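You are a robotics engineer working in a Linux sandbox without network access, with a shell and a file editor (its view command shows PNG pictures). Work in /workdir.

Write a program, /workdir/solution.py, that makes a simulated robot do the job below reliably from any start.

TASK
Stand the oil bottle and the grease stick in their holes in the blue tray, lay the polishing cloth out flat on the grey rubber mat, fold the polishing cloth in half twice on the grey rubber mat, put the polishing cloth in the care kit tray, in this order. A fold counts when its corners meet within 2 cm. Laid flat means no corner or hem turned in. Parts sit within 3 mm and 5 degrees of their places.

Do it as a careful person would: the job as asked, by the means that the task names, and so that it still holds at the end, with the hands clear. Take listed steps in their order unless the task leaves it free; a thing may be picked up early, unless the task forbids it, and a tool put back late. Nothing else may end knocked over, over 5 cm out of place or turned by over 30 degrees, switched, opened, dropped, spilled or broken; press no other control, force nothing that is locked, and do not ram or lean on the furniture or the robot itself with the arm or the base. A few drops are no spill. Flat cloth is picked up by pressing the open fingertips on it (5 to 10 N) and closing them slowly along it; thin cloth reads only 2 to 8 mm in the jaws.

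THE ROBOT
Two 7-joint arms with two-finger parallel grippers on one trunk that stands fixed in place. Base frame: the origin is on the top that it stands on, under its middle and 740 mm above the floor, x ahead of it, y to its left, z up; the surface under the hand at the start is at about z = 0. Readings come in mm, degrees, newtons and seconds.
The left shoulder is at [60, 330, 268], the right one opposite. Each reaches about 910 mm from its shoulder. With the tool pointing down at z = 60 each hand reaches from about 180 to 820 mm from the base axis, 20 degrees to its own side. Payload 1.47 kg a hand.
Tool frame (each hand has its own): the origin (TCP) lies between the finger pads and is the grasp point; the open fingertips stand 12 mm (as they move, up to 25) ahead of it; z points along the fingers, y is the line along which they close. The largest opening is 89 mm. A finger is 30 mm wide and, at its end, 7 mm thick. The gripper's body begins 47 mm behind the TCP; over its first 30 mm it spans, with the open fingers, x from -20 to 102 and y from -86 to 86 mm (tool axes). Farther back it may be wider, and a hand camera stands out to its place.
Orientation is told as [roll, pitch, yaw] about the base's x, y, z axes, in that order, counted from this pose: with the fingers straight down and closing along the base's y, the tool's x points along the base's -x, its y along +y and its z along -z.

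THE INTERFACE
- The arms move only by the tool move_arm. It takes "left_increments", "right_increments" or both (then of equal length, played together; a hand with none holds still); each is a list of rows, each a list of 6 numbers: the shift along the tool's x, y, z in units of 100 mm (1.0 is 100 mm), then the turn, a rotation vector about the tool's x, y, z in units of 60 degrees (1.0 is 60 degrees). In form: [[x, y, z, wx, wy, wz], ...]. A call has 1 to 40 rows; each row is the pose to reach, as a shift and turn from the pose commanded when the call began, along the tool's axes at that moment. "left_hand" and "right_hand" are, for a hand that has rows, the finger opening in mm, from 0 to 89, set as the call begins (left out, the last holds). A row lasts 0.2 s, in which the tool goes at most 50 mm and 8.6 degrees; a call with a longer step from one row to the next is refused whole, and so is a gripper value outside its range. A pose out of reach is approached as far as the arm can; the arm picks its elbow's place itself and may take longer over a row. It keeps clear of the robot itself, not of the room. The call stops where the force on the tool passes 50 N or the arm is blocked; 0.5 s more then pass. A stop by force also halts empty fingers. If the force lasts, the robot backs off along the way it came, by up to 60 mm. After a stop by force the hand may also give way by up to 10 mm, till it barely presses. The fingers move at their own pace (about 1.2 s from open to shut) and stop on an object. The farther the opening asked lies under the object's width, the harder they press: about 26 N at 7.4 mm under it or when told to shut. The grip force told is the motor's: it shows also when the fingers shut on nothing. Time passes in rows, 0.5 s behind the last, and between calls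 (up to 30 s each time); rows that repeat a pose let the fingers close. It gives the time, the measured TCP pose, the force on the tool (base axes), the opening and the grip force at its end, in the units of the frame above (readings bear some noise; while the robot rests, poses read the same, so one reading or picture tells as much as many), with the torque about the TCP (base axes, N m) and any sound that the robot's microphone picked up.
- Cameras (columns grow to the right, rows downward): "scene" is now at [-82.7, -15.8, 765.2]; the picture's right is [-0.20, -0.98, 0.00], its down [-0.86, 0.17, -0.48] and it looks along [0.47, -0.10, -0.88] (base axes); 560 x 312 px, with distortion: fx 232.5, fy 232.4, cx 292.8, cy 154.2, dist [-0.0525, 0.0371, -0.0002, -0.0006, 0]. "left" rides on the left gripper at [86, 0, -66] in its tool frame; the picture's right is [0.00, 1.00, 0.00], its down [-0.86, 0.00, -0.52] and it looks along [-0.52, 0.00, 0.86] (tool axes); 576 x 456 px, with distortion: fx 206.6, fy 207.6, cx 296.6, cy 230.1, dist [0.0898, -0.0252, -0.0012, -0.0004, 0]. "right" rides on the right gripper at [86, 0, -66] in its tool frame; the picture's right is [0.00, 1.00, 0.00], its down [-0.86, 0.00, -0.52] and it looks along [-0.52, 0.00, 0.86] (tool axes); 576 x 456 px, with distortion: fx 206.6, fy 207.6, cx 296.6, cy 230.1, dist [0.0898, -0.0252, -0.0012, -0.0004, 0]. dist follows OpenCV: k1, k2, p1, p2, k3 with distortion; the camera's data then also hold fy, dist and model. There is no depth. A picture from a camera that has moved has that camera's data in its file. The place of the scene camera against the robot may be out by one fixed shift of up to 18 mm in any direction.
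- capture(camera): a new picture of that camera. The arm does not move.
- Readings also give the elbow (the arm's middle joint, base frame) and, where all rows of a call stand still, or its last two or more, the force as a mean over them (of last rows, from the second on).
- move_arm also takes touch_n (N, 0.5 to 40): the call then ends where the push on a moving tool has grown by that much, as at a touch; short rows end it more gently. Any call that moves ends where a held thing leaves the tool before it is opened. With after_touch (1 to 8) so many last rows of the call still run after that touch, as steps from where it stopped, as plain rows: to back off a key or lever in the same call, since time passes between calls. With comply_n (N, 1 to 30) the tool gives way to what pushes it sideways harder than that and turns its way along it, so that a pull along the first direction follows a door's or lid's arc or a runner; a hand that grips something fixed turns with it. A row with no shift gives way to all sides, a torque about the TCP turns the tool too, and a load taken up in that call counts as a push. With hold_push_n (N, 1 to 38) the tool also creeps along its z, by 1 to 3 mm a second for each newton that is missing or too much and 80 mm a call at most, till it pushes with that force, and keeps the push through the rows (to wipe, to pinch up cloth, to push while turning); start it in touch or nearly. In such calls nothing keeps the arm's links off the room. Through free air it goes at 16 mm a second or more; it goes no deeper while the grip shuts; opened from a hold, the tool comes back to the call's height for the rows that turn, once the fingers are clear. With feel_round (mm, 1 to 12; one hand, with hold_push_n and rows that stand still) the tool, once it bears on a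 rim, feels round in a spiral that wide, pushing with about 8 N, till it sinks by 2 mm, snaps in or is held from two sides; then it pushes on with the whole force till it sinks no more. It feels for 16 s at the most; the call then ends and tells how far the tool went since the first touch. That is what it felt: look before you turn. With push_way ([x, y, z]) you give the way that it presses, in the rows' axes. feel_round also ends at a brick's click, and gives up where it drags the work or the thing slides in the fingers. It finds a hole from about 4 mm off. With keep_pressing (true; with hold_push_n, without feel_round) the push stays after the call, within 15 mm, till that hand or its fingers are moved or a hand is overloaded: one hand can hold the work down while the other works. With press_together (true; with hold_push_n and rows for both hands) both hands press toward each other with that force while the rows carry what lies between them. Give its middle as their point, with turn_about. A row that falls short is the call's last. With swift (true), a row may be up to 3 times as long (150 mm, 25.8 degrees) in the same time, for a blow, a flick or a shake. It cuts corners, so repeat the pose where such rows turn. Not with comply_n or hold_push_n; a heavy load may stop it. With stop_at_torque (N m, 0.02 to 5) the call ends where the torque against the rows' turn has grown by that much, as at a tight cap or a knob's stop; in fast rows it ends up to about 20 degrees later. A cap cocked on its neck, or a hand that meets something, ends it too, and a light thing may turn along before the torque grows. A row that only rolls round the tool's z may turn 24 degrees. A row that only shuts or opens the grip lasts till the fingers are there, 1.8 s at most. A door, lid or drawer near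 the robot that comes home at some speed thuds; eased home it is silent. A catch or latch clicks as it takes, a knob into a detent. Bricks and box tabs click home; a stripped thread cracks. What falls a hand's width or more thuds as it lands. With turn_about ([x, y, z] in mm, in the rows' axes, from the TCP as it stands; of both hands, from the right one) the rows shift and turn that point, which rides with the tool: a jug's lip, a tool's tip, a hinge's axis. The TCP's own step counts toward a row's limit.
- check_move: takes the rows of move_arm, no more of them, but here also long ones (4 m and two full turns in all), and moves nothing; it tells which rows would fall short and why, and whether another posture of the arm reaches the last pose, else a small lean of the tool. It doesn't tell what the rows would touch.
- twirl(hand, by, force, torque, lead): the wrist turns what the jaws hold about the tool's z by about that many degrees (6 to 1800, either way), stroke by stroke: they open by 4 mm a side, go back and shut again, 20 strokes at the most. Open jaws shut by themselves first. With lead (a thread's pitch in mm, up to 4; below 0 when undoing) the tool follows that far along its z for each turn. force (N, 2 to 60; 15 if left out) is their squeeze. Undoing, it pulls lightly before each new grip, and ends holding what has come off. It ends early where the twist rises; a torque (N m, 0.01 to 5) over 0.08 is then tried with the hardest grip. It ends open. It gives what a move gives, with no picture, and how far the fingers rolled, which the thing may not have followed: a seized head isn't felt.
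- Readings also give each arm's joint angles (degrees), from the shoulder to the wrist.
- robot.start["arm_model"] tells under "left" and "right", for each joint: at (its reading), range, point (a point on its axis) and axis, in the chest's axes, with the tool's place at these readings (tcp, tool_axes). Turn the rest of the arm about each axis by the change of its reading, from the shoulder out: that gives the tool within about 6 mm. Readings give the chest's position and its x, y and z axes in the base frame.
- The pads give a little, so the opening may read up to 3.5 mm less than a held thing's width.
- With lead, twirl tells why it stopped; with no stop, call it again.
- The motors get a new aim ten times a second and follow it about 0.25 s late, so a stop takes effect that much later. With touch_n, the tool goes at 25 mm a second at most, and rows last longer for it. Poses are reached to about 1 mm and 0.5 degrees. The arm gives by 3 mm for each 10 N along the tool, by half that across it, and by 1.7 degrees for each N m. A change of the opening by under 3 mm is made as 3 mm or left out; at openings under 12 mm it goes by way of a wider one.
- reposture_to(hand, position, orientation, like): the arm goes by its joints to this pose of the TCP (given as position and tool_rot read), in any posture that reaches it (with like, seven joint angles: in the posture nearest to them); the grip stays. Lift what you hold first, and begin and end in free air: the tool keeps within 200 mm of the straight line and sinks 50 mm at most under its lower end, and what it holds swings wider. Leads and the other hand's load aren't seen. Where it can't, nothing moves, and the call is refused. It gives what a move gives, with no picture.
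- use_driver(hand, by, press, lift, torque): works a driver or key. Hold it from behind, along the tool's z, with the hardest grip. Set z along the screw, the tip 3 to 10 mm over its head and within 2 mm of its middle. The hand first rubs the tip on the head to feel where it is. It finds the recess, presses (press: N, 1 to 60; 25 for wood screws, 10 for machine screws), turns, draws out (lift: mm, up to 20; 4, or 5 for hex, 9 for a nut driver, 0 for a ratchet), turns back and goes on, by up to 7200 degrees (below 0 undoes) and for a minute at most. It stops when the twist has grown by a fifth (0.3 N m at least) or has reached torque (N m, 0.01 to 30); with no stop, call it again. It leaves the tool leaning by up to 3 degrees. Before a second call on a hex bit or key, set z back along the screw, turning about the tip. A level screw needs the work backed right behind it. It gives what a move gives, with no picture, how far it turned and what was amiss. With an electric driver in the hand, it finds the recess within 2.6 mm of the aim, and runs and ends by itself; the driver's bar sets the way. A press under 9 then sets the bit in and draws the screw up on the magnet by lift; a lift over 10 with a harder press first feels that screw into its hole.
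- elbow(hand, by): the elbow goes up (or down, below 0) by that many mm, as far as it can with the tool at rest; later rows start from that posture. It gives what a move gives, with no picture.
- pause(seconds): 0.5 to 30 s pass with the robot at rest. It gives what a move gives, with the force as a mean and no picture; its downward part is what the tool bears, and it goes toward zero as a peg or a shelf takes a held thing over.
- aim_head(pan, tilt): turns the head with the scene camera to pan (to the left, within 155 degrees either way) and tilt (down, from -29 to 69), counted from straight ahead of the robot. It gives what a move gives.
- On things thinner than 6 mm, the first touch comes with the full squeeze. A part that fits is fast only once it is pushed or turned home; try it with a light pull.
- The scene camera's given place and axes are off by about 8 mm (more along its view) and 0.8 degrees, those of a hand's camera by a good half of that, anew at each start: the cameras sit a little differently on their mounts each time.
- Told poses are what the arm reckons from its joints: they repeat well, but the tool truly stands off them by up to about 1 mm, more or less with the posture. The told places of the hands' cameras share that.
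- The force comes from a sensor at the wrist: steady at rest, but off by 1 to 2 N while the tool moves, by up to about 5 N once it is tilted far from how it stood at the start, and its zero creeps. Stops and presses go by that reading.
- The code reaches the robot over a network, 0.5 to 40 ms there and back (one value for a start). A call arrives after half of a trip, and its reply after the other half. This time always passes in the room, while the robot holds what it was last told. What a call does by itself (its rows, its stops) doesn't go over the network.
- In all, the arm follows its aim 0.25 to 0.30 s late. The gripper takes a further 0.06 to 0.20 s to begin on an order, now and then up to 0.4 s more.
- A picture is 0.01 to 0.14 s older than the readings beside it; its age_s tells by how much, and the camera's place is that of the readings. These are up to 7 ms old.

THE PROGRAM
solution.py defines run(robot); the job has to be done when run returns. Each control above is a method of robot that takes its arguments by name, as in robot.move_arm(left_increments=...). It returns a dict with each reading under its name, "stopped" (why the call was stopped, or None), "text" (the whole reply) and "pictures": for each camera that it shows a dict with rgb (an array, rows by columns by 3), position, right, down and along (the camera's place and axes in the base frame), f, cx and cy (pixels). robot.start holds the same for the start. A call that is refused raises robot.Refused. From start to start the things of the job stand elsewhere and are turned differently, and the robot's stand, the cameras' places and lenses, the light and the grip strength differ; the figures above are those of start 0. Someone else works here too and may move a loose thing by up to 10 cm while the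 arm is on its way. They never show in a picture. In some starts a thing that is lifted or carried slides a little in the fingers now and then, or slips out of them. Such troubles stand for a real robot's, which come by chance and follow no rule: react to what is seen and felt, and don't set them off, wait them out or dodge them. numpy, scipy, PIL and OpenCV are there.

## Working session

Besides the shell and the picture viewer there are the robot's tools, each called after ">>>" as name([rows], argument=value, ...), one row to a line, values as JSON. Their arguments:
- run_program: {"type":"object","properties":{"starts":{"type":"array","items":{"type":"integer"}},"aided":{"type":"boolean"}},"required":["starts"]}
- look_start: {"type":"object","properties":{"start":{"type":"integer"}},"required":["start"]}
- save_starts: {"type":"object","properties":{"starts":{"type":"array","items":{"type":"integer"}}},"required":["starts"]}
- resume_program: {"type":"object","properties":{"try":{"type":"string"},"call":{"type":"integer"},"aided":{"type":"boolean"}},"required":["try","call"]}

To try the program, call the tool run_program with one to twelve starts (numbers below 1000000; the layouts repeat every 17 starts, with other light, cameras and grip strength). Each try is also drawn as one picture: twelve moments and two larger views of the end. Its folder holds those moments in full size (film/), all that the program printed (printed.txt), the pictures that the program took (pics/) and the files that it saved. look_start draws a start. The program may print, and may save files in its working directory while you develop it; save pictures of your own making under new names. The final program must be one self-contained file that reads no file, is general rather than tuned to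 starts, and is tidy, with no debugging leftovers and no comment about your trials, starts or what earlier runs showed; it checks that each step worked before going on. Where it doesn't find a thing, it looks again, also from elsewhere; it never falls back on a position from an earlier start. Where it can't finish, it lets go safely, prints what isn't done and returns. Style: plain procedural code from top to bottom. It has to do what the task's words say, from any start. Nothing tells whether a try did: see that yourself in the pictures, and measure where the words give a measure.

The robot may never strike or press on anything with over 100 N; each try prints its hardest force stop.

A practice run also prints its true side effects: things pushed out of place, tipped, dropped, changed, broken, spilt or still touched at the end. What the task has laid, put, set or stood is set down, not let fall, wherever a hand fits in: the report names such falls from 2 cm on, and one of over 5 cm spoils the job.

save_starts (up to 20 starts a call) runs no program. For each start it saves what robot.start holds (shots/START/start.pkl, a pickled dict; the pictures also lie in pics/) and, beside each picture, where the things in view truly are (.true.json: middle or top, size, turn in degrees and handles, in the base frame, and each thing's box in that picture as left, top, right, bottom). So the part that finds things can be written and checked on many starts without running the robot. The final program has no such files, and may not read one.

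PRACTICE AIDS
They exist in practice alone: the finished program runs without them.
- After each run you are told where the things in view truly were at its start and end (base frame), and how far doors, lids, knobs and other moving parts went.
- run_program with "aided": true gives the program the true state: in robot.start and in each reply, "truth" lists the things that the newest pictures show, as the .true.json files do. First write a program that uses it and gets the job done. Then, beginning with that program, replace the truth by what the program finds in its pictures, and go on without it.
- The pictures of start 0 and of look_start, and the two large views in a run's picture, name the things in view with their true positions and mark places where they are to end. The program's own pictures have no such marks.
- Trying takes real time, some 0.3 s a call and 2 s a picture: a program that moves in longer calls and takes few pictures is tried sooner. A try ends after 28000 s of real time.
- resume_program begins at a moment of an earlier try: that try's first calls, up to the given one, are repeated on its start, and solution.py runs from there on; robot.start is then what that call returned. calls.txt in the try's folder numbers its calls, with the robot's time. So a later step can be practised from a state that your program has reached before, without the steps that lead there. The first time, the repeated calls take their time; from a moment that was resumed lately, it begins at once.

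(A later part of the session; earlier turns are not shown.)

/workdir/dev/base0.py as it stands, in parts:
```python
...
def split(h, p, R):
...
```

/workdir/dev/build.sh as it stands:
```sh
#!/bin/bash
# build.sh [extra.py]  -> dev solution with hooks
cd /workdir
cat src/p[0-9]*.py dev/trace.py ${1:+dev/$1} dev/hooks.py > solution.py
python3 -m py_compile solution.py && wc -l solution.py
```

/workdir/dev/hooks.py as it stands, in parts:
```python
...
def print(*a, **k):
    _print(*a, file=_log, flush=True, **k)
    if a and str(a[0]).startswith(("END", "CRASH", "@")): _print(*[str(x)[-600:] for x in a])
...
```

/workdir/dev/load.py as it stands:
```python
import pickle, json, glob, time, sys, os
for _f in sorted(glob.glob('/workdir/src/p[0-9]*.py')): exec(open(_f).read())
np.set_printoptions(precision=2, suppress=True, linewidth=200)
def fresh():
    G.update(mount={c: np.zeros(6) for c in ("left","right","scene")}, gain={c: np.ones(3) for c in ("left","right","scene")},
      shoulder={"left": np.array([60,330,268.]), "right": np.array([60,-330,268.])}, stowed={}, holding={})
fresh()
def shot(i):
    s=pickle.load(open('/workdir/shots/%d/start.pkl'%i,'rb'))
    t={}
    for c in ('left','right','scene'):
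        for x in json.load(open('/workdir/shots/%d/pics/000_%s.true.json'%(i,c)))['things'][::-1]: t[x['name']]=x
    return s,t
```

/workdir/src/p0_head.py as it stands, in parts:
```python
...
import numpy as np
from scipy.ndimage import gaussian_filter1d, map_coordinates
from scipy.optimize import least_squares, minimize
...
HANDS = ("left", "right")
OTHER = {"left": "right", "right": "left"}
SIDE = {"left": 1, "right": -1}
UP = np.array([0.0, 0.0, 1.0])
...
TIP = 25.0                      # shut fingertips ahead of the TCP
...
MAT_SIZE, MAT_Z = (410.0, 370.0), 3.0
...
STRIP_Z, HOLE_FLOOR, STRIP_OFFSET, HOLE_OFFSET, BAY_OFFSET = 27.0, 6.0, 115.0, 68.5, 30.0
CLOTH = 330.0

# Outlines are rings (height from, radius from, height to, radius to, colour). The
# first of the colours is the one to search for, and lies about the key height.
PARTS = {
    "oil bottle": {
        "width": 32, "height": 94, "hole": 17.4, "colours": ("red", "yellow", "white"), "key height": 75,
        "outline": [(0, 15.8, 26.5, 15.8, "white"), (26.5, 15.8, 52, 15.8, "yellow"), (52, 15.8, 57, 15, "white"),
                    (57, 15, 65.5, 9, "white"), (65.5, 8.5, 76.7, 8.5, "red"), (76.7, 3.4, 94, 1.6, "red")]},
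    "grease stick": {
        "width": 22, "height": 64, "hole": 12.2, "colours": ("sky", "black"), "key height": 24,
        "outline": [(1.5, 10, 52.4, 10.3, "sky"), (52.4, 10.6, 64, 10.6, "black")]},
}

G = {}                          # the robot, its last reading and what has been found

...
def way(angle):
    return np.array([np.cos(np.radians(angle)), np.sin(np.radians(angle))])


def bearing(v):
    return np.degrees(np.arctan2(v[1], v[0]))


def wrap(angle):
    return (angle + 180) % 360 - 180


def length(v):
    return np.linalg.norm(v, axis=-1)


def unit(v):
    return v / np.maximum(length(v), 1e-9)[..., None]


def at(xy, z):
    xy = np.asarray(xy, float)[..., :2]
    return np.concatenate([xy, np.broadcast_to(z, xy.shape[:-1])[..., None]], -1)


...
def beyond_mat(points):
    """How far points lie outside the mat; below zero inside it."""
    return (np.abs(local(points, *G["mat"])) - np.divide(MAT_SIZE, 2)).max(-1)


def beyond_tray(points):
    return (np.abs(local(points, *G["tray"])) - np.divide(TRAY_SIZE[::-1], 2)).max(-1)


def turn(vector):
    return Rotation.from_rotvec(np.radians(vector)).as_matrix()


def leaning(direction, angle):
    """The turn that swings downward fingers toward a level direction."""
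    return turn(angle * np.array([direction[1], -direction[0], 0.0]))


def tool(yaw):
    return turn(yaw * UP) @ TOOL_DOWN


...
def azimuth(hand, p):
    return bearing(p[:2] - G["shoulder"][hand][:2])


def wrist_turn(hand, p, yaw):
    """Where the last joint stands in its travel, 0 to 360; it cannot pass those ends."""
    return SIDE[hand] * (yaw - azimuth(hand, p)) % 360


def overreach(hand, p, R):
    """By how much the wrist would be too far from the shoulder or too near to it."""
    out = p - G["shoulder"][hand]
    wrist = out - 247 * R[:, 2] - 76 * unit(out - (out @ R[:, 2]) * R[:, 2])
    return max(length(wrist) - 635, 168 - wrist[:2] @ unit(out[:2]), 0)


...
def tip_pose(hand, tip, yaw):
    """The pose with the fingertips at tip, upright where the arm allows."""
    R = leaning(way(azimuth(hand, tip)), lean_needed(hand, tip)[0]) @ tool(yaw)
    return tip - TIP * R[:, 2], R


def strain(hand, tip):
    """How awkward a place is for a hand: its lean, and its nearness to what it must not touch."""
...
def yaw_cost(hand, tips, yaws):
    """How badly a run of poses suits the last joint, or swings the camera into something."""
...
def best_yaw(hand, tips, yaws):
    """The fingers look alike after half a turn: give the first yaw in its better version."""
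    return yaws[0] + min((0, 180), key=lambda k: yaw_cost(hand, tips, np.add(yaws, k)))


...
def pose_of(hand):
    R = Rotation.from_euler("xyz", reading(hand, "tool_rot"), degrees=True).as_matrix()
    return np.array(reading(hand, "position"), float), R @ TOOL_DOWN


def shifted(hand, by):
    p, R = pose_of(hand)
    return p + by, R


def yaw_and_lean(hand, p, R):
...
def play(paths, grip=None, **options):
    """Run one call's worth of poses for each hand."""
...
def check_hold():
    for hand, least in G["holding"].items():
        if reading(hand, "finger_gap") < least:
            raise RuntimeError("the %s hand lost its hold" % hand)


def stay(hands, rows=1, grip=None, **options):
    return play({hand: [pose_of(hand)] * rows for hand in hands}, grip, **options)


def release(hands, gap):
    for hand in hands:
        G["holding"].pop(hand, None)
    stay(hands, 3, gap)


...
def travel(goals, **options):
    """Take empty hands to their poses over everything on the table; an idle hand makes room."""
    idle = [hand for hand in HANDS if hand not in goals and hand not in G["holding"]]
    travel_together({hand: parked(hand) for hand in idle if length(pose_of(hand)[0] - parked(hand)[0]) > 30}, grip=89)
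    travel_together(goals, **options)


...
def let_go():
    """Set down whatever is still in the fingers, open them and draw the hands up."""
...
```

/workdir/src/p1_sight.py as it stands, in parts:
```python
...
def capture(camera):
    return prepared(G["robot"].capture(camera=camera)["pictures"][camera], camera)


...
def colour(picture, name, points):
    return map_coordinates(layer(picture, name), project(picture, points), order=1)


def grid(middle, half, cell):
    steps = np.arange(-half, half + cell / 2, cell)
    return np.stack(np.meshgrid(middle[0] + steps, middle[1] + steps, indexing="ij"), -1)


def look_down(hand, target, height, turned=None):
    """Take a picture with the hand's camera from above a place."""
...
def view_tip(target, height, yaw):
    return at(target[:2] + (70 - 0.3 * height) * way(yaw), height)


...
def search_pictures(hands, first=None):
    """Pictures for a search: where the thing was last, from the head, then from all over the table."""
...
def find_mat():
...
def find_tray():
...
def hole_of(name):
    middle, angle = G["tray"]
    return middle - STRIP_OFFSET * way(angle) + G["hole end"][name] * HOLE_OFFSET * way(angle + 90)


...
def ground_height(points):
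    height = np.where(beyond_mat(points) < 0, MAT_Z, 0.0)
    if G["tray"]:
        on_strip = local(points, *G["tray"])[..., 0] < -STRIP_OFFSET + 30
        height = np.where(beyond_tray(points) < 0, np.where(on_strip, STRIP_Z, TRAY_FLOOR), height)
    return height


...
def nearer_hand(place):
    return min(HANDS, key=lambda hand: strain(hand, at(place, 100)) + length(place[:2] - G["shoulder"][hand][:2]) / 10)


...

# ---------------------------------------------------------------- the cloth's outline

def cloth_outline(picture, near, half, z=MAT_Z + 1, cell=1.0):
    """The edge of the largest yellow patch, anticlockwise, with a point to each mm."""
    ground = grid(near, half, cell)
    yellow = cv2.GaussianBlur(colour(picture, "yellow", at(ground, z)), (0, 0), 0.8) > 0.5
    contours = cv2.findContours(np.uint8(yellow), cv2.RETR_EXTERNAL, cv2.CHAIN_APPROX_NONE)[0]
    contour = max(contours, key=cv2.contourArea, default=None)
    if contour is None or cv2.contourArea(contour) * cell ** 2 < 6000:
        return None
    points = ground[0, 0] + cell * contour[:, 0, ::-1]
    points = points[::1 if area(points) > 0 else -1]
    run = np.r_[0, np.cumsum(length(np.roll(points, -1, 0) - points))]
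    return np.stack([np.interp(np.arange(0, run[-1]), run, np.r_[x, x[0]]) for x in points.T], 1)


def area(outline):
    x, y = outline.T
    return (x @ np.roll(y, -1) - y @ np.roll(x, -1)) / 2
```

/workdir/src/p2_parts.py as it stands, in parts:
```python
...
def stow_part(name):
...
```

View /workdir/tmp/a.png

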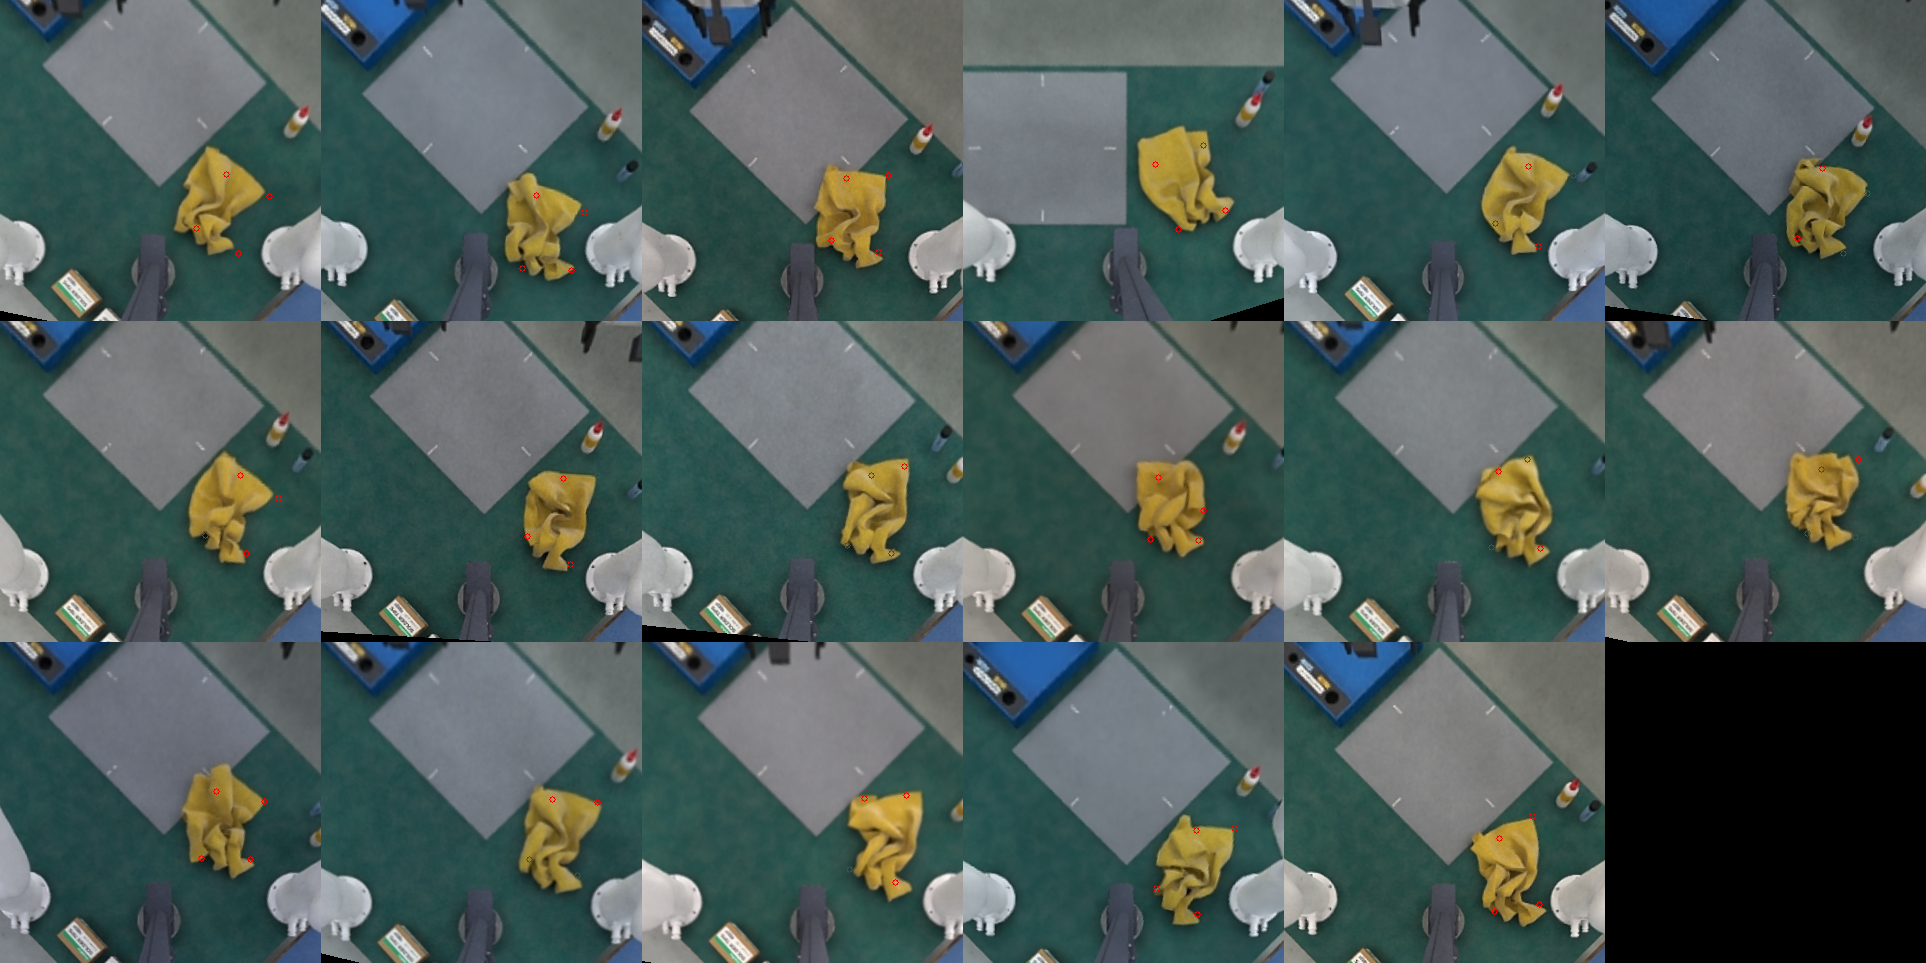

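```bash
cd /workdir
python3 - <<'E'
import re
s=open('/workdir/src/p1_sight.py').read()
i=s.index("# ---------------------------------------------------------------- the cloth's outline")
s=s[:i]+'''# ---------------------------------------------------------------- the cloth's outline

def cloth_outline(picture, near, half, z=MAT_Z + 1, cell=1.0):
    """The edge of the largest yellow patch, anticlockwise, with a point to each mm."""
    ground = grid(near, half, cell)
    yellow = cv2.GaussianBlur(colour(picture, "yellow", at(ground, z)), (0, 0), 0.8) > 0.5
    contours = cv2.findContours(np.uint8(yellow), cv2.RETR_EXTERNAL, cv2.CHAIN_APPROX_NONE)[0]
    contour = max(contours, key=cv2.contourArea, default=None)
    if contour is None or cv2.contourArea(contour) * cell ** 2 < 4000:
        return None
    points = ground[0, 0] + cell * contour[:, 0, ::-1]
    points = gaussian_filter1d(points[::1 if area(points) > 0 else -1], 1.5, axis=0, mode="wrap")
    run = np.r_[0, np.cumsum(length(np.roll(points, -1, 0) - points))]
    return np.stack([np.interp(np.arange(0, run[-1]), run, np.r_[x, x[0]]) for x in points.T], 1)


def area(outline):
    x, y = outline.T
    return (x @ np.roll(y, -1) - y @ np.roll(x, -1)) / 2


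def box_of(outline):
    """The corners, anticlockwise, of the smallest rectangle round an outline."""
    box = cv2.boxPoints(cv2.minAreaRect(np.float32(outline))).astype(float)
    return box[::1 if area(box) > 0 else -1]


def inward_of(outline, reach=12):
    along = unit(np.roll(outline, -reach, 0) - np.roll(outline, reach, 0))
    return along[:, ::-1] * (-1, 1)


def bends(outline):
    """How sharply the outline turns at each point; above zero at a tip."""
    before, after = outline - np.roll(outline, 25, 0), np.roll(outline, -25, 0) - outline
    return wrap(bearing(after.T) - bearing(before.T))


def tips_of(picture, outline):
    """The outline's tips that are in plain view, each as its place and the direction inward."""
    outside = at(outline - 7 * inward_of(outline, 4), MAT_Z)
    free = sum(colour(picture, name, outside) for name in ("green", "grey"))
    bend = gaussian_filter1d(bends(outline), 2, mode="wrap")
    tips = []
    for k in np.flatnonzero((bend > 45) & (bend == maximum_filter1d(bend, 41, mode="wrap"))):
        runs = [(k + sign * np.arange(10, 55)) % len(outline) for sign in (1, -1)]
        if min(free[run].mean() for run in runs) > 0.5:
            (a, along_a), (b, along_b) = (line_through(outline[run]) for run in runs)
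            meeting = a + np.linalg.lstsq(np.c_[along_a, -along_b], b - a, rcond=None)[0][0] * along_a
            tips.append((meeting if length(meeting - outline[k]) < 15 else outline[k], unit(along_a + along_b)))
    return tips


def line_through(points):
    along = np.linalg.svd(points - points.mean(0), full_matrices=False)[2][0]
    return points.mean(0), along * np.sign(along @ (points[-1] - points[0]))


def tip_near(picture, guess, inward, reach):
    """The cloth's tip nearest to a guess that points much the same way, or None."""
    outline = cloth_outline(picture, guess, reach + 110)
    tips = [] if outline is None else tips_of(picture, outline)
    tips = [tip for tip in tips if length(tip[0] - guess) < reach and tip[1] @ inward > 0.6]
    return min(tips, key=lambda tip: length(tip[0] - guess), default=None)


def look_at_cloth(hand, near):
    picture = look_down(hand, near, 320)
    return picture, cloth_outline(picture, near, 420)


def find_cloth():
    """A picture from above the cloth's middle, and its outline there."""
    rough = (cloth_outline(picture, (380, 50), 650, 10, 3) for picture in search_pictures(HANDS))
    for near in itertools.chain([G["cloth"]], (None if o is None else box_of(o).mean(0) for o in rough)):
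        for _ in range(0 if near is None else 3):
            picture, outline = look_at_cloth(nearer_hand(near), near)
            if outline is None:
                break
            G["cloth"] = box_of(outline).mean(0)
            if length(G["cloth"] - near) < 40:
                return picture, outline
            near = G["cloth"]
    raise RuntimeError("the cloth was not found")
'''
s=s.replace("(70 - 0.3 * height)","(70 - 0.4 * height)")
open('/workdir/src/p1_sight.py','w').write(s)
s=open('/workdir/src/p0_head.py').read()
s=s.replace("import gaussian_filter1d, map_coordinates","import gaussian_filter1d, map_coordinates, maximum_filter1d")
s=s.replace('''CLOTH = 330.0
''','''CLOTH = 330.0

# A pinch, by what it takes: how far inside the corner the inner finger lands, the
# push in N, the thickness under that finger, and the least that the jaws then read.
PINCHES = {"heap": (50, 7, 1.3, 1.0), "one layer": (42, 7, 1.3, 1.0),
           "two layers": (45, 10, 2.8, 1.0), "four layers": (48, 12, 4.6, 1.0)}

# Ways of the fingertips, as distance toward the cloth's body and height above the mat.
DRAG = [(430, 440), (380, 330), (30, 50), (0, 30)]
TRAIL = [(310, 310), (280, 270), (20, 35), (0, 20)]
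LAY = [(350, 325), (290, 262), (15, 17), (0, 4)]
FOLD_OUT = [(10, 315), (10, 295), (70, 255), (230, 115)]
FOLD_BACK = [(105, 100), (45, 58), (-3, 22), (0, 13)]
INTO_BAY = [(100, 320), (100, 270), (110, 215), (70, 175), (-10, 95), (-55, 45), (-68, 17)]
''')
open('/workdir/src/p0_head.py','w').write(s)
E
cat > src/p3_cloth.py <<'E'


# ---------------------------------------------------------------- pinching and carrying cloth

def fingertips(hand):
    p, R = pose_of(hand)
    return p + TIP * R[:, 2]


def yaw_now(hand):
    return yaw_and_lean(hand, *pose_of(hand))[0]


def pinch_pose(hand, corner, inward, yaw, kind, gap, z):
    """The inner finger keeps its place on the cloth while the outer one, held a little lower, closes on it."""
    depth, _, stack, _ = PINCHES[kind]
    tip = at(corner + (depth - max(gap, 4) / 2) * inward, MAT_Z)
    tilt = leaning(inward, np.degrees(np.arctan2(stack, max(gap, 12) + 7)))
    pitched = (tilt @ tool(yaw) @ turn((0, pitch, 0)) for pitch in sorted(range(-32, 33, 4), key=abs))
    R = min(pitched, key=lambda R: overreach(hand, at(corner + depth / 2 * inward, MAT_Z + TIP), R))
    return at(tip - TIP * R[:, 2], z), R


def pinch(grips, kind):
    """Take cloth at each hand's (corner, inward, yaw), after a close look at the corner."""
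    depth, push, stack, least = PINCHES[kind]
    gap = depth + 12
    travel({hand: pinch_pose(hand, *grip, kind, gap, 115) for hand, grip in grips.items()}, grip=gap, rest=1)
    for hand, (corner, inward, yaw) in grips.items():
        picture = capture(hand)
        if kind != "heap":
            seen = tip_near(picture, corner, inward, 25)
            if seen is None:
                raise RuntimeError("the cloth's corner is no longer where it was")
            grips[hand] = (seen[0], inward, yaw)
        elif colour(picture, "yellow", at([corner + depth * inward], 10)) < 0.5:
            raise RuntimeError("the cloth is no longer where it was")
    above = TIP + (20 if kind == "heap" else 6 + stack)
    move({hand: [pinch_pose(hand, *grip, kind, gap, ground_height(grip[0] + depth * grip[1]) + above + rise)
                 for rise in (50, 12, 0)] for hand, grip in grips.items()}, step=30)
    stay(grips, 9 if kind == "heap" else 5, hold_push_n=push)
    for wide, narrow in itertools.pairwise([gap, 38, 25, 14, 0]):
        play({hand: [pinch_pose(hand, *grip, kind, opening, pose_of(hand)[0][2]) for opening in ((wide + narrow) / 2, narrow)]
              for hand, grip in grips.items()}, narrow, hold_push_n=push)
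    G["holding"].update({hand: least for hand in grips})
    check_hold()


def poses_along(hand, tips, yaws):
    """Poses for the fingertips' way on from where they are; the wrist stops short of its travel's ends."""
    turns = [wrist_turn(hand, p, yaw) for p, yaw in zip([fingertips(hand), *tips], [yaw_now(hand), *yaws])]
    turns = np.clip(np.unwrap(turns, period=360)[1:], 10, 350)
    return [tip_pose(hand, tip, azimuth(hand, tip) + SIDE[hand] * turned) for tip, turned in zip(tips, turns)]


def way_along(profile, origin, body):
    return [at(origin + s * body, MAT_Z + z) for s, z in profile]


def hem_between(left, right):
    """A line between the hands: its middle, the bearing that it faces and its width."""
    return (left + right) / 2, wrap(bearing(left - right) - 90), length((left - right)[:2])


def hem_ends(hand, middles, facings, width):
    return [middle + at(SIDE[hand] * width / 2 * way(facing + 90), 0) for middle, facing in zip(middles, facings)]


def hem_cost(middles, facing, width):
    """How awkward it is to carry a hem through these places; the arms must not come to cross."""
    ends = {hand: hem_ends(hand, middles, [facing] * len(middles), width) for hand in HANDS}
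    cost = (facing / 15) ** 2 + 3 * max(abs(facing) - 60, 0)
    for hand in HANDS:
        strains = [strain(hand, tip) for tip in ends[hand]]
        cost += max(strains) + strains[-1] + 2 * max(10 - beyond_tray(ends[hand]).min(), 0)
    return cost


def carry_hem(middles, facing=None, width=None, step=30, **options):
    """Carry what both hands hold through these places. It turns and widens on the way to the first."""
    start, facing_now, width_now = hem_between(*map(fingertips, HANDS))
    turned = 0 if facing is None else wrap(facing - facing_now)
    shares = np.linspace(0, 1, int(abs(turned) / 15) + 2)[1:]
    middles = [start + share * (middles[0] - start) for share in shares] + list(middles[1:])
    turns = turned * np.r_[shares, np.ones(len(middles) - len(shares))]
    ends = {hand: hem_ends(hand, middles, facing_now + turns, width or width_now) for hand in HANDS}
    return move({hand: poses_along(hand, ends[hand], yaw_now(hand) + turns) for hand in HANDS}, step=step, **options)


def lift_hem(body, height, slack):
    """Peel the cloth off the table, rising toward its body so as not to drag it."""
    middle, _, width = hem_between(*map(fingertips, HANDS))
    carry_hem(way_along([(10, 30), (50, 130), (110, height)], middle[:2], body), width=width - slack, step=40)


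def stretch():
    """Draw the hands apart, in front of the robot, until the cloth between them is taut. Gives their distance."""
    middle = at(np.mean([G["shoulder"][hand] for hand in HANDS], 0)[:2] + (340, 0), 340)
    carry_hem([middle], 0, rest=2)
    if not carry_hem([middle], 0, 470, step=5, touch_n=3):
        raise RuntimeError("the cloth did not come taut")
    check_hold()
    return hem_between(*map(fingertips, HANDS))[2] - 6


def release_and_pat(spots):
    """Let go, then press the pinched ridge flat with shut fingertips."""
    release(spots, 50)
    move({hand: [shifted(hand, 55 * UP)] for hand in spots})
    poses = {hand: [tip_pose(hand, at(spot, z), yaw_now(hand)) for z in (55, 28, 16)] for hand, spot in spots.items()}
    move({hand: poses[hand][:1] for hand in spots}, grip=0, rest=3)
    move({hand: poses[hand][1:] for hand in spots}, step=20)
    stay(spots, 5, hold_push_n=6)
    move({hand: poses[hand][:1] for hand in spots})


# ---------------------------------------------------------------- laying the cloth out flat

def off_table(points):
    spots = at(points, 0)
    table = colour(G["survey"], "green", spots) + colour(G["survey"], "yellow", spots) > 0.5
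    return np.where(table | (beyond_mat(points) < 0), 0, 60) + np.maximum(70 - beyond_tray(points), 0)


def pinch_anywhere(outline):
    """Take the cloth by its edge, away from any tip. Gives the hand that has it."""
    inward, bend = inward_of(outline, 20), maximum_filter1d(np.abs(bends(outline)), 61, mode="wrap")
    chance = G["dice"].uniform(0, 12, len(outline))

    def cost(choice):
        hand, k = choice
        tip = at(outline[k] + 35 * inward[k], MAT_Z)
        return (3 * strain(hand, tip) + min(yaw_cost(hand, [tip], [bearing(inward[k]) + a]) for a in (60, 240))
                + bend[k] / 4 + chance[k] + off_table(np.array([tip - 45 * at(inward[k], 0)]))[0] / 2
                + max(330 - length(tip[:2] - G["shoulder"][OTHER[hand]][:2]), 0) / 3)
    hand, k = min(itertools.product(HANDS, range(0, len(outline), 15)), key=cost)
    closing = way(bearing(inward[k]) - 30)
    pinch({hand: (outline[k] + 5 * inward[k], closing, best_yaw(hand, [outline[k]], [bearing(closing) + 90]))}, "heap")
    return hand


def drag_out(hand):
    """Let the cloth hang from one hand and trail it out, so that a corner comes to lie at its far end."""
    def cost(choice):
        end, body = choice[0], way(SIDE[hand] * choice[1])
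        tails = end + np.outer((0, 250, 350, 450), body)
        return (sum(strain(hand, tip) for tip in way_along(DRAG[::3], end, body)) + off_table(tails).sum()
                + sum(strain(OTHER[hand], at(tail, MAT_Z)) for tail in tails[1:])
                + abs(choice[1] + 90) / 5 + length(tails[2] - G["mat"][0]) / 20)
    end, angle = min(itertools.product(grid(G["mat"][0], 240, 40).reshape(-1, 2), range(-135, -44, 15)), key=cost)
    body = way(SIDE[hand] * angle)
    tips = [at(fingertips(hand), 300)] + way_along(DRAG, end, body)
    move({hand: [tip_pose(hand, tips[0], yaw_now(hand))]
          + [tip_pose(hand, tip, azimuth(hand, tip) + SIDE[hand] * 150) for tip in tips[1:]]}, step=35)
    return end + 300 * body


def pinch_tip(hand, near, score):
    """Look at the cloth about a place, and take the tip that scores best."""
    picture, outline = look_at_cloth(hand, near)
    tips = [] if outline is None else tips_of(picture, outline)
    if not tips:
        raise RuntimeError("no corner of the cloth was seen")
    corner, inward = max(tips, key=lambda tip: score(tip[0]))
    pinch({hand: (corner, inward, best_yaw(hand, [corner], [bearing(inward) + 90]))}, "one layer")
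    return inward


def trail_out(width):
    """Lay what hangs between the hands toward the robot, with its lowest tip on the mat."""
    def cost(choice):
        end, facing = choice
        lowest = end + np.outer((200, 310), way(facing))
        return (hem_cost(way_along(TRAIL[::3], end, way(facing)), facing, width)
                + np.maximum(beyond_mat(lowest) + 40, 0).sum() + sum(strain(hand, at(lowest[1], MAT_Z)) for hand in HANDS))
    end, facing = min(itertools.product(grid(G["mat"][0], 240, 40).reshape(-1, 2), range(-60, 61, 20)), key=cost)
    carry_hem(way_along(TRAIL, end, way(facing)), facing, width)
    return end, way(facing)


def plan_lay(side):
    """The cost, end and facing of the best lay on the mat, with the body ahead of the hem (1) or behind it (-1)."""
    middle, angle = G["mat"]
    plans = []
    for facing, shift in itertools.product(wrap(angle + np.arange(0, 360, 90)), (-18, 0, 18)):
        end = middle + shift * way(angle) - side * (CLOTH / 2 - 25) * way(facing)
        plans.append((hem_cost(way_along(LAY[::3], end, side * way(facing)), facing, 290) + abs(shift) / 6, end, facing))
    return min(plans, key=lambda plan: plan[0])


def lay_flat(side, width):
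    _, end, facing = plan_lay(side)
    body = side * way(facing)
    carry_hem(way_along(LAY[:1], end, body), facing, width, rest=3)
    carry_hem(way_along(LAY[1:], end, body), facing, width)
    G["cloth"] = G["mat"][0]
    release_and_pat({hand: fingertips(hand)[:2] - 4 * body for hand in HANDS})


def shake_out(outline):
    """From any heap, get to two neighbouring corners: what hangs lowest is a corner."""
    older = pinch_anywhere(outline)
    G["cloth"] = None
    tail = drag_out(older)
    pinch_tip(OTHER[older], tail, lambda tip: length(tip - fingertips(older)[:2]))
    lift_hem(np.zeros(2), 320, 30)
    width = stretch()
    for _ in range(3):
        end, body = trail_out(width)
        kept = fingertips(OTHER[older])[:2]
        release([older], 50)
        inward = pinch_tip(older, end + 170 * body, lambda tip: (tip - end) @ body - max(270 - length(tip - kept), 0))
        facing = hem_between(*map(fingertips, HANDS))[1]
        side = np.sign(inward @ way(facing))
        lift_hem(side * way(facing), 320, 30)
        width = stretch()
        if 265 < width < 325:
            break
        older = OTHER[older]
    lay_flat(side, width)
E
cat > src/p5_run.py <<'E'


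# ---------------------------------------------------------------- the job

def begin(robot):
    cameras = HANDS + ("scene",)
    G.update({"robot": robot, "reading": robot.start, "holding": {}, "stowed": {}, "tray": None, "hole end": None,
              "cloth": None, "dice": np.random.default_rng(0),
              "mount": {c: np.zeros(6) for c in cameras}, "gain": {c: np.ones(3) for c in cameras},
              "shoulder": {h: np.add(robot.start["chest position"], robot.start["arm_model"][h]["point"][1]) for h in HANDS}})
E
cat > dev/x3.py <<'E'

def run(robot):
    begin(robot)
    find_mat()
    for name in PARTS:
        for attempt in range(5):
            try:
                stow_part(name); break
            except RuntimeError as e:
                print("@ trouble", name, e, G["reading"]["t"]); let_go()
    for attempt in range(2):
        try:
            picture, outline = find_cloth()
            shake_out(outline)
            break
        except RuntimeError as e:
            print("@ trouble", e, G["reading"]["t"]); let_go()
    find_cloth()
    print("@", G["reading"]["t"])
E
cat > dev/trace.py <<'E'

open_trace = "find_mat find_tray held_offset find_part relay_part insert_part stow_part tip_near pinch pinch_anywhere drag_out pinch_tip trail_out plan_lay lay_flat shake_out stretch flat_report fold_report plan_fold fold flatten stow_cloth iron".split()
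E
python3 --version
cat > tmp/t3.py <<'E'
exec(open('/workdir/dev/load.py').read())
for i in (0,1,3):
    s,t=shot(i)
    print(s['chest position'], s['arm_model']['left']['point'][1], {k:(v.get('centre'),v.get('turn')) for k,v in t.items() if 'mat' in k or 'tray' in k})
for f in ('runs/039_start2','runs/039_start4','runs/038_start3'):
    d=pickle.load(open(sorted(glob.glob(f+'/v*.pkl'))[-1],'rb')); G.update(d['G']); G['reading']=d['reading']
    G['stowed']={n:hole_of(n) for n in PARTS}
    print(G['mat'],G['tray'],G['stowed'])
    for side in (1,-1): print(side,plan_lay(side))
    def carry_hem(m,f,w): print('trail',m[-1],f)
    T=time.time(); trail_out(300);trail_out(400); print(time.time()-T)
    def move(g,**k): print([p for p,R in list(g.values())[0]])
    T=time.time(); drag_out('left'); drag_out('right'); print(time.time()-T)
E
python3 tmp/t3.py
```

```text
Python 3.13.15
[-0.0, -0.0, 268.0] [60.0, 330.0, 0.0] {'care kit tray': (None, None), 'grey rubber mat': (None, None)}
[-0.1, -0.1, 268.0] [60.0, 330.0, 0.0] {'care kit tray': (None, None), 'grey rubber mat': (None, None)}
[-0.1, -0.0, 268.0] [60.0, 330.0, 0.0] {'care kit tray': (None, None), 'grey rubber mat': (None, None)}
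(array([420.27,   3.24]), np.float64(45.3817818335909)) (array([676. , 246.5]), -45.0) {'oil bottle': array([546.25, 279.38]), 'grease stick': array([643.12, 376.25])}
1 (np.float64(26.847935077090135), array([320.62, 101.57]), np.float64(-44.61821816640912))
-1 (np.float64(8.847935077090137), array([519.93, -95.09]), np.float64(-44.61821816640912))
trail [260.27 -36.76  23.  ] 0
trail [ 260.27 -156.76   23.  ] 20
1.6676266193389893
[array([642.14, 372.78, 325.  ]), array([ 268.31, -170.5 ,  467.94]), array([ 281.92, -123.81,  358.  ]), array([372.51, 214.26,  78.  ]), array([380.27, 243.24,  58.  ])]
[array([ 404.43, -490.75,  325.  ]), array([245.27, 135.63, 468.  ]), array([270.27,  92.33, 358.  ]), array([ 445.27, -210.78,   78.  ]), array([ 460.27, -236.76,   58.  ])]
1.9913420677185059
(array([491.63,   3.82]), np.float64(45.1861179128261)) (array([748. , 245.7]), -45.0) {'oil bottle': array([618.25, 278.58]), 'grease stick': array([715.12, 375.45])}
1 (np.float64(38.07460112014144), array([ 380.27, -108.26]), np.float64(45.18611791282609))
-1 (np.float64(8.925706789880563), array([590.94, -94.85]), np.float64(-44.81388208717391))
trail [251.63   3.82  23.  ] 0
trail [291.63 -36.18  23.  ] 0
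1.9587128162384033
[array([712.  , 373.46, 324.94]), array([ 236.63, -128.57,  468.  ]), array([261.63, -85.27, 358.  ]), array([436.63, 217.84,  78.  ]), array([451.63, 243.82,  58.  ])]
[array([ 405.32, -490.43,  325.  ]), array([276.63, 136.21, 468.  ]), array([301.63,  92.91, 358.  ]), array([ 476.63, -210.2 ,   78.  ]), array([ 491.63, -236.18,   58.  ])]
2.0529751777648926
(array([294.57, 200.33]), np.float64(89.89875631092123)) (array([303.9, 549.5]), 0.0) {'oil bottle': array([188.9, 481. ]), 'grease stick': array([188.9, 618. ])}
1 (np.float64(63.000045556820346), array([154.6 , 218.57]), np.float64(-0.1012436890787285))
-1 (np.float64(107.52938883584861), array([434.6 , 218.08]), np.float64(-0.1012436890787285))
trail [174.57  40.33  23.  ] 40
trail [94.57 40.33 23.  ] 40
1.2489013671875
[array([191.41, 617.75, 325.  ]), array([374.57, -69.67, 468.  ]), array([374.57, -19.67, 358.  ]), array([374.57, 330.33,  78.  ]), array([374.57, 360.33,  58.  ])]
[array([ 404.35, -489.84,  325.  ]), array([383.34, 320.2 , 463.73]), array([361.9 , 283.99, 357.26]), array([189.57, -13.69,  78.  ]), array([174.57, -39.67,  58.  ])]
1.357694387435913
```

```bash
cd /workdir; cat > dev/x3.py <<'E'

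def run(robot):
    begin(robot)
    find_mat()
    find_tray()
    for attempt in range(2):
        try:
            picture, outline = find_cloth()
            shake_out(outline)
            break
        except RuntimeError as e:
            print("@ trouble", e, G["reading"]["t"]); let_go()
    find_cloth()
    print("@", G["reading"]["t"])
E
dev/build.sh x3.py
```

```text
1296 solution.py
```

>>> run_program(starts=[0,1,4,9,11,13], aided=true)

```text
start 0: the program ran to its end; ended at 49 s after 23 calls; force stops 0; side effects: none; picture: runs/040_start0/film.png
truly, at the start (base frame, mm): rail oil bottle middle [362.0, -334.0, 47.0], turned -113.0 degrees; grease stick middle [228.0, -424.0, 32.0], turned -62.0 degrees; polishing cloth middle [166.0, -133.0, 21.0], its own corners [[68.0, -195.0, 1.0], [131.0, -88.0, 1.0], [266.0, -163.0, 1.0], [211.0, -272.0, 1.0]], 29% lying open; grey rubber mat top [491.0, 4.0, 3.0], turned 45.0 degrees; care kit tray top [767.0, 223.0, 4.0], turned 45.0 degrees
truly, at the end (base frame, mm): rail oil bottle middle [362.0, -334.0, 47.0], turned -113.0 degrees; grease stick middle [228.0, -424.0, 32.0], turned -62.0 degrees; polishing cloth middle [166.0, -133.0, 21.0], its own corners [[68.0, -195.0, 1.0], [131.0, -88.0, 1.0], [266.0, -163.0, 1.0], [211.0, -272.0, 1.0]], 29% lying open; grey rubber mat top [491.0, 4.0, 3.0], turned 45.0 degrees; care kit tray top [767.0, 223.0, 4.0], turned 45.0 degrees; spare bearing bin middle [445.0, 644.0, 35.0], turned 47.0 degrees; ball bearing middle [469.0, 623.0, 11.0], turned 52.0 degrees; ball bearing middle [423.0, 665.0, 11.0], turned 46.0 degrees; ball bearing middle [506.0, 668.0, 11.0], turned 43.0 degrees; ball bearing middle [462.0, 705.0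, 11.0], turned 42.0 degrees
CRASH           ~~~^^^^^^^^^^^^^^^^^^^^^^^^^^^^^^^^^^^^^^^^^^^^^^^^^^^^^^^^^^^^^^^
  File "solution.py", line 174, in <lambda>
    return yaws[0] + min((0, 180), key=lambda k: yaw_cost(hand, tips, np.add(yaws, k)))
                                                 ~~~~~~~~^^^^^^^^^^^^^^^^^^^^^^^^^^^^^
  File "solution.py", line 168, in yaw_cost
    cost += sum(max(85 - length(camera - place), 0) for place in G["stowed"].values()) * (tip[2] < 70)
                                                                                          ~~~^^^
IndexError: index 2 is out of bounds for axis 0 with size 2

END C [[68,-195,1],[131,-88,1],[266,-163,1],[211,-272,1]] top 68 open 0.29 r [ 362 -334   47] t0 g [ 228 -424   32] t0 real 64

start 1: the program ran to its end; ended at 49 s after 23 calls; force stops 0; side effects: none; picture: runs/040_start1/film.png
truly, at the start (base frame, mm): rail oil bottle middle [341.0, -310.0, 47.0], turned 86.0 degrees; grease stick middle [238.0, -353.0, 32.0], turned 35.0 degrees; polishing cloth middle [94.0, -140.0, 21.0], its own corners [[26.0, -224.0, 1.0], [30.0, -101.0, 3.0], [213.0, -136.0, 1.0], [172.0, -257.0, 1.0]], 29% lying open; grey rubber mat top [421.0, 4.0, 3.0], turned 45.0 degrees; care kit tray top [696.0, 223.0, 4.0], turned 45.0 degrees; care kit tray middle [675.0, 244.0, 15.0], turned 45.0 degrees
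truly, at the end (base frame, mm): rail oil bottle middle [341.0, -310.0, 47.0], turned 86.0 degrees; grease stick middle [238.0, -353.0, 32.0], turned 35.0 degrees; polishing cloth middle [94.0, -140.0, 21.0], its own corners [[26.0, -224.0, 1.0], [30.0, -101.0, 3.0], [213.0, -136.0, 1.0], [172.0, -257.0, 1.0]], 29% lying open; grey rubber mat top [421.0, 4.0, 3.0], turned 45.0 degrees; care kit tray top [696.0, 223.0, 4.0], turned 45.0 degrees; ball bearing middle [398.0, 623.0, 11.0], turned 52.0 degrees; spare bearing bin middle [375.0, 644.0, 35.0], turned 47.0 degrees; ball bearing middle [435.0, 668.0, 11.0], turned 43.0 degrees; ball bearing middle [353.0, 665.0, 11.0], turned 46.0 degrees; ball bearing middle [392.0, 705.0, 11.0], turned 42.0 degrees; care kit tray middle [675.0, 244.0, 15.0], turned 45.0 degrees
CRASH           ~~~^^^^^^^^^^^^^^^^^^^^^^^^^^^^^^^^^^^^^^^^^^^^^^^^^^^^^^^^^^^^^^^
  File "solution.py", line 174, in <lambda>
    return yaws[0] + min((0, 180), key=lambda k: yaw_cost(hand, tips, np.add(yaws, k)))
                                                 ~~~~~~~~^^^^^^^^^^^^^^^^^^^^^^^^^^^^^
  File "solution.py", line 168, in yaw_cost
    cost += sum(max(85 - length(camera - place), 0) for place in G["stowed"].values()) * (tip[2] < 70)
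                                                                                          ~~~^^^
IndexError: index 2 is out of bounds for axis 0 with size 2

END C [[26,-224,1],[30,-101,3],[213,-136,1],[172,-257,1]] top 66 open 0.29 r [ 341 -310   47] t0 g [ 238 -353   32] t0 real 63

start 4: the program ran to its end; ended at 48 s after 23 calls; force stops 0; side effects: none; picture: runs/040_start4/film.png
truly, at the start (base frame, mm): rail oil bottle middle [424.0, -268.0, 47.0], turned 171.0 degrees; grease stick middle [254.0, -351.0, 32.0], turned 160.0 degrees; polishing cloth middle [185.0, -189.0, 21.0], its own corners [[85.0, -235.0, 1.0], [143.0, -126.0, 1.0], [287.0, -209.0, 1.0], [263.0, -322.0, 1.0]], 32% lying open; grey rubber mat top [491.0, 4.0, 3.0], turned 45.0 degrees; care kit tray top [767.0, 223.0, 4.0], turned 45.0 degrees
truly, at the end (base frame, mm): rail oil bottle middle [424.0, -268.0, 47.0], turned 171.0 degrees; grease stick middle [254.0, -351.0, 32.0], turned 160.0 degrees; polishing cloth middle [185.0, -189.0, 21.0], its own corners [[85.0, -235.0, 1.0], [143.0, -126.0, 1.0], [287.0, -209.0, 1.0], [263.0, -322.0, 1.0]], 32% lying open; grey rubber mat top [491.0, 4.0, 3.0], turned 45.0 degrees; care kit tray top [767.0, 223.0, 4.0], turned 45.0 degrees; spare bearing bin middle [445.0, 643.0, 35.0], turned 47.0 degrees; ball bearing middle [469.0, 623.0, 11.0], turned 52.0 degrees; ball bearing middle [424.0, 665.0, 11.0], turned 46.0 degrees; ball bearing middle [506.0, 668.0, 11.0], turned 43.0 degrees; ball bearing middle [463.0, 705.0, 11.0], turned 42.0 degrees
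CRASH           ~~~^^^^^^^^^^^^^^^^^^^^^^^^^^^^^^^^^^^^^^^^^^^^^^^^^^^^^^^^^^^^^^^
  File "solution.py", line 174, in <lambda>
    return yaws[0] + min((0, 180), key=lambda k: yaw_cost(hand, tips, np.add(yaws, k)))
                                                 ~~~~~~~~^^^^^^^^^^^^^^^^^^^^^^^^^^^^^
  File "solution.py", line 168, in yaw_cost
    cost += sum(max(85 - length(camera - place), 0) for place in G["stowed"].values()) * (tip[2] < 70)
                                                                                          ~~~^^^
IndexError: index 2 is out of bounds for axis 0 with size 2

END C [[85,-235,1],[143,-126,1],[287,-209,1],[263,-322,1]] top 66 open 0.32 r [ 424 -268   47] t0 g [ 254 -351   32] t0 real 60

start 9: the program ran to its end; ended at 49 s after 23 calls; force stops 0; side effects: none; picture: runs/040_start9/film.png
truly, at the start (base frame, mm): rail oil bottle middle [381.0, -262.0, 47.0], turned 49.0 degrees; grease stick middle [341.0, -375.0, 32.0], turned 75.0 degrees; polishing cloth middle [222.0, -111.0, 23.0], its own corners [[154.0, -186.0, 1.0], [157.0, -67.0, 1.0], [311.0, -87.0, 4.0], [229.0, -199.0, 4.0]], 29% lying open; grey rubber mat top [491.0, 4.0, 3.0], turned 45.0 degrees; care kit tray top [767.0, 223.0, 4.0], turned 45.0 degrees; care kit tray middle [746.0, 244.0, 15.0], turned 45.0 degrees
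truly, at the end (base frame, mm): rail oil bottle middle [381.0, -262.0, 47.0], turned 49.0 degrees; grease stick middle [341.0, -375.0, 32.0], turned 75.0 degrees; polishing cloth middle [222.0, -111.0, 23.0], its own corners [[154.0, -186.0, 1.0], [157.0, -67.0, 1.0], [311.0, -87.0, 4.0], [229.0, -199.0, 4.0]], 29% lying open; grey rubber mat top [491.0, 4.0, 3.0], turned 45.0 degrees; care kit tray top [767.0, 223.0, 4.0], turned 45.0 degrees; spare bearing bin middle [445.0, 644.0, 35.0], turned 47.0 degrees; ball bearing middle [469.0, 623.0, 11.0], turned 52.0 degrees; ball bearing middle [423.0, 665.0, 11.0], turned 46.0 degrees; ball bearing middle [506.0, 668.0, 11.0], turned 43.0 degrees; ball bearing middle [462.0, 705.0, 11.0], turned 42.0 degrees
CRASH           ~~~^^^^^^^^^^^^^^^^^^^^^^^^^^^^^^^^^^^^^^^^^^^^^^^^^^^^^^^^^^^^^^^
  File "solution.py", line 174, in <lambda>
    return yaws[0] + min((0, 180), key=lambda k: yaw_cost(hand, tips, np.add(yaws, k)))
                                                 ~~~~~~~~^^^^^^^^^^^^^^^^^^^^^^^^^^^^^
  File "solution.py", line 168, in yaw_cost
    cost += sum(max(85 - length(camera - place), 0) for place in G["stowed"].values()) * (tip[2] < 70)
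                                                                                          ~~~^^^
IndexError: index 2 is out of bounds for axis 0 with size 2

END C [[154,-186,1],[157,-67,1],[311,-87,4],[229,-199,4]] top 70 open 0.29 r [ 381 -262   47] t0 g [ 341 -375   32] t0 real 62

start 11: the program ran to its end; ended at 48 s after 23 calls; force stops 0; side effects: none; picture: runs/040_start11/film.png
truly, at the start (base frame, mm): rail oil bottle middle [264.0, -402.0, 47.0], turned -178.0 degrees; grease stick middle [375.0, -309.0, 32.0], turned 38.0 degrees; polishing cloth middle [234.0, -154.0, 18.0], its own corners [[162.0, -225.0, 1.0], [171.0, -105.0, 2.0], [330.0, -138.0, 4.0], [355.0, -232.0, 1.0]], 28% lying open; grey rubber mat top [491.0, 4.0, 3.0], turned 45.0 degrees; care kit tray top [767.0, 223.0, 4.0], turned 45.0 degrees
truly, at the end (base frame, mm): rail oil bottle middle [264.0, -402.0, 47.0], turned -178.0 degrees; grease stick middle [375.0, -309.0, 32.0], turned 38.0 degrees; polishing cloth middle [234.0, -154.0, 18.0], its own corners [[162.0, -225.0, 1.0], [171.0, -105.0, 2.0], [330.0, -138.0, 4.0], [355.0, -232.0, 1.0]], 28% lying open; grey rubber mat top [491.0, 4.0, 3.0], turned 45.0 degrees; care kit tray top [767.0, 223.0, 4.0], turned 45.0 degrees; spare bearing bin middle [445.0, 644.0, 35.0], turned 47.0 degrees; ball bearing middle [469.0, 623.0, 11.0], turned 52.0 degrees; ball bearing middle [423.0, 665.0, 11.0], turned 46.0 degrees; ball bearing middle [506.0, 668.0, 11.0], turned 43.0 degrees; ball bearing middle [462.0, 705.0, 11.0], turned 42.0 degrees
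CRASH           ~~~^^^^^^^^^^^^^^^^^^^^^^^^^^^^^^^^^^^^^^^^^^^^^^^^^^^^^^^^^^^^^^^
  File "solution.py", line 174, in <lambda>
    return yaws[0] + min((0, 180), key=lambda k: yaw_cost(hand, tips, np.add(yaws, k)))
                                                 ~~~~~~~~^^^^^^^^^^^^^^^^^^^^^^^^^^^^^
  File "solution.py", line 168, in yaw_cost
    cost += sum(max(85 - length(camera - place), 0) for place in G["stowed"].values()) * (tip[2] < 70)
                                                                                          ~~~^^^
IndexError: index 2 is out of bounds for axis 0 with size 2

END C [[162,-225,1],[171,-105,2],[330,-138,4],[355,-232,1]] top 62 open 0.28 r [ 264 -402   47] t0 g [ 375 -309   32] t0 real 59

start 13: the program ran to its end; ended at 48 s after 23 calls; force stops 0; side effects: none; picture: runs/040_start13/film.png
truly, at the start (base frame, mm): rail oil bottle middle [376.0, -329.0, 47.0], turned 148.0 degrees; grease stick middle [264.0, -471.0, 32.0], turned 135.0 degrees; polishing cloth middle [205.0, -166.0, 21.0], its own corners [[119.0, -239.0, 1.0], [159.0, -120.0, 1.0], [309.0, -176.0, 1.0], [302.0, -289.0, 1.0]], 30% lying open; grey rubber mat top [491.0, 4.0, 3.0], turned 45.0 degrees; care kit tray top [767.0, 223.0, 4.0], turned 45.0 degrees; care kit tray middle [746.0, 244.0, 15.0], turned 45.0 degrees
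truly, at the end (base frame, mm): rail oil bottle middle [376.0, -329.0, 47.0], turned 148.0 degrees; grease stick middle [264.0, -471.0, 32.0], turned 135.0 degrees; polishing cloth middle [205.0, -166.0, 21.0], its own corners [[119.0, -239.0, 1.0], [159.0, -120.0, 1.0], [309.0, -176.0, 1.0], [302.0, -289.0, 1.0]], 30% lying open; grey rubber mat top [491.0, 4.0, 3.0], turned 45.0 degrees; care kit tray top [767.0, 223.0, 4.0], turned 45.0 degrees; spare bearing bin middle [445.0, 644.0, 35.0], turned 47.0 degrees; ball bearing middle [469.0, 623.0, 11.0], turned 52.0 degrees; ball bearing middle [423.0, 665.0, 11.0], turned 46.0 degrees; ball bearing middle [506.0, 668.0, 11.0], turned 43.0 degrees; ball bearing middle [462.0, 705.0, 11.0], turned 42.0 degrees
CRASH           ~~~^^^^^^^^^^^^^^^^^^^^^^^^^^^^^^^^^^^^^^^^^^^^^^^^^^^^^^^^^^^^^^^
  File "solution.py", line 174, in <lambda>
    return yaws[0] + min((0, 180), key=lambda k: yaw_cost(hand, tips, np.add(yaws, k)))
                                                 ~~~~~~~~^^^^^^^^^^^^^^^^^^^^^^^^^^^^^
  File "solution.py", line 168, in yaw_cost
    cost += sum(max(85 - length(camera - place), 0) for place in G["stowed"].values()) * (tip[2] < 70)
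                                                                                          ~~~^^^
IndexError: index 2 is out of bounds for axis 0 with size 2

END C [[119,-239,1],[159,-120,1],[309,-176,1],[302,-289,1]] top 64 open 0.30 r [ 376 -329   47] t0 g [ 264 -471   32] t0 real 64
```

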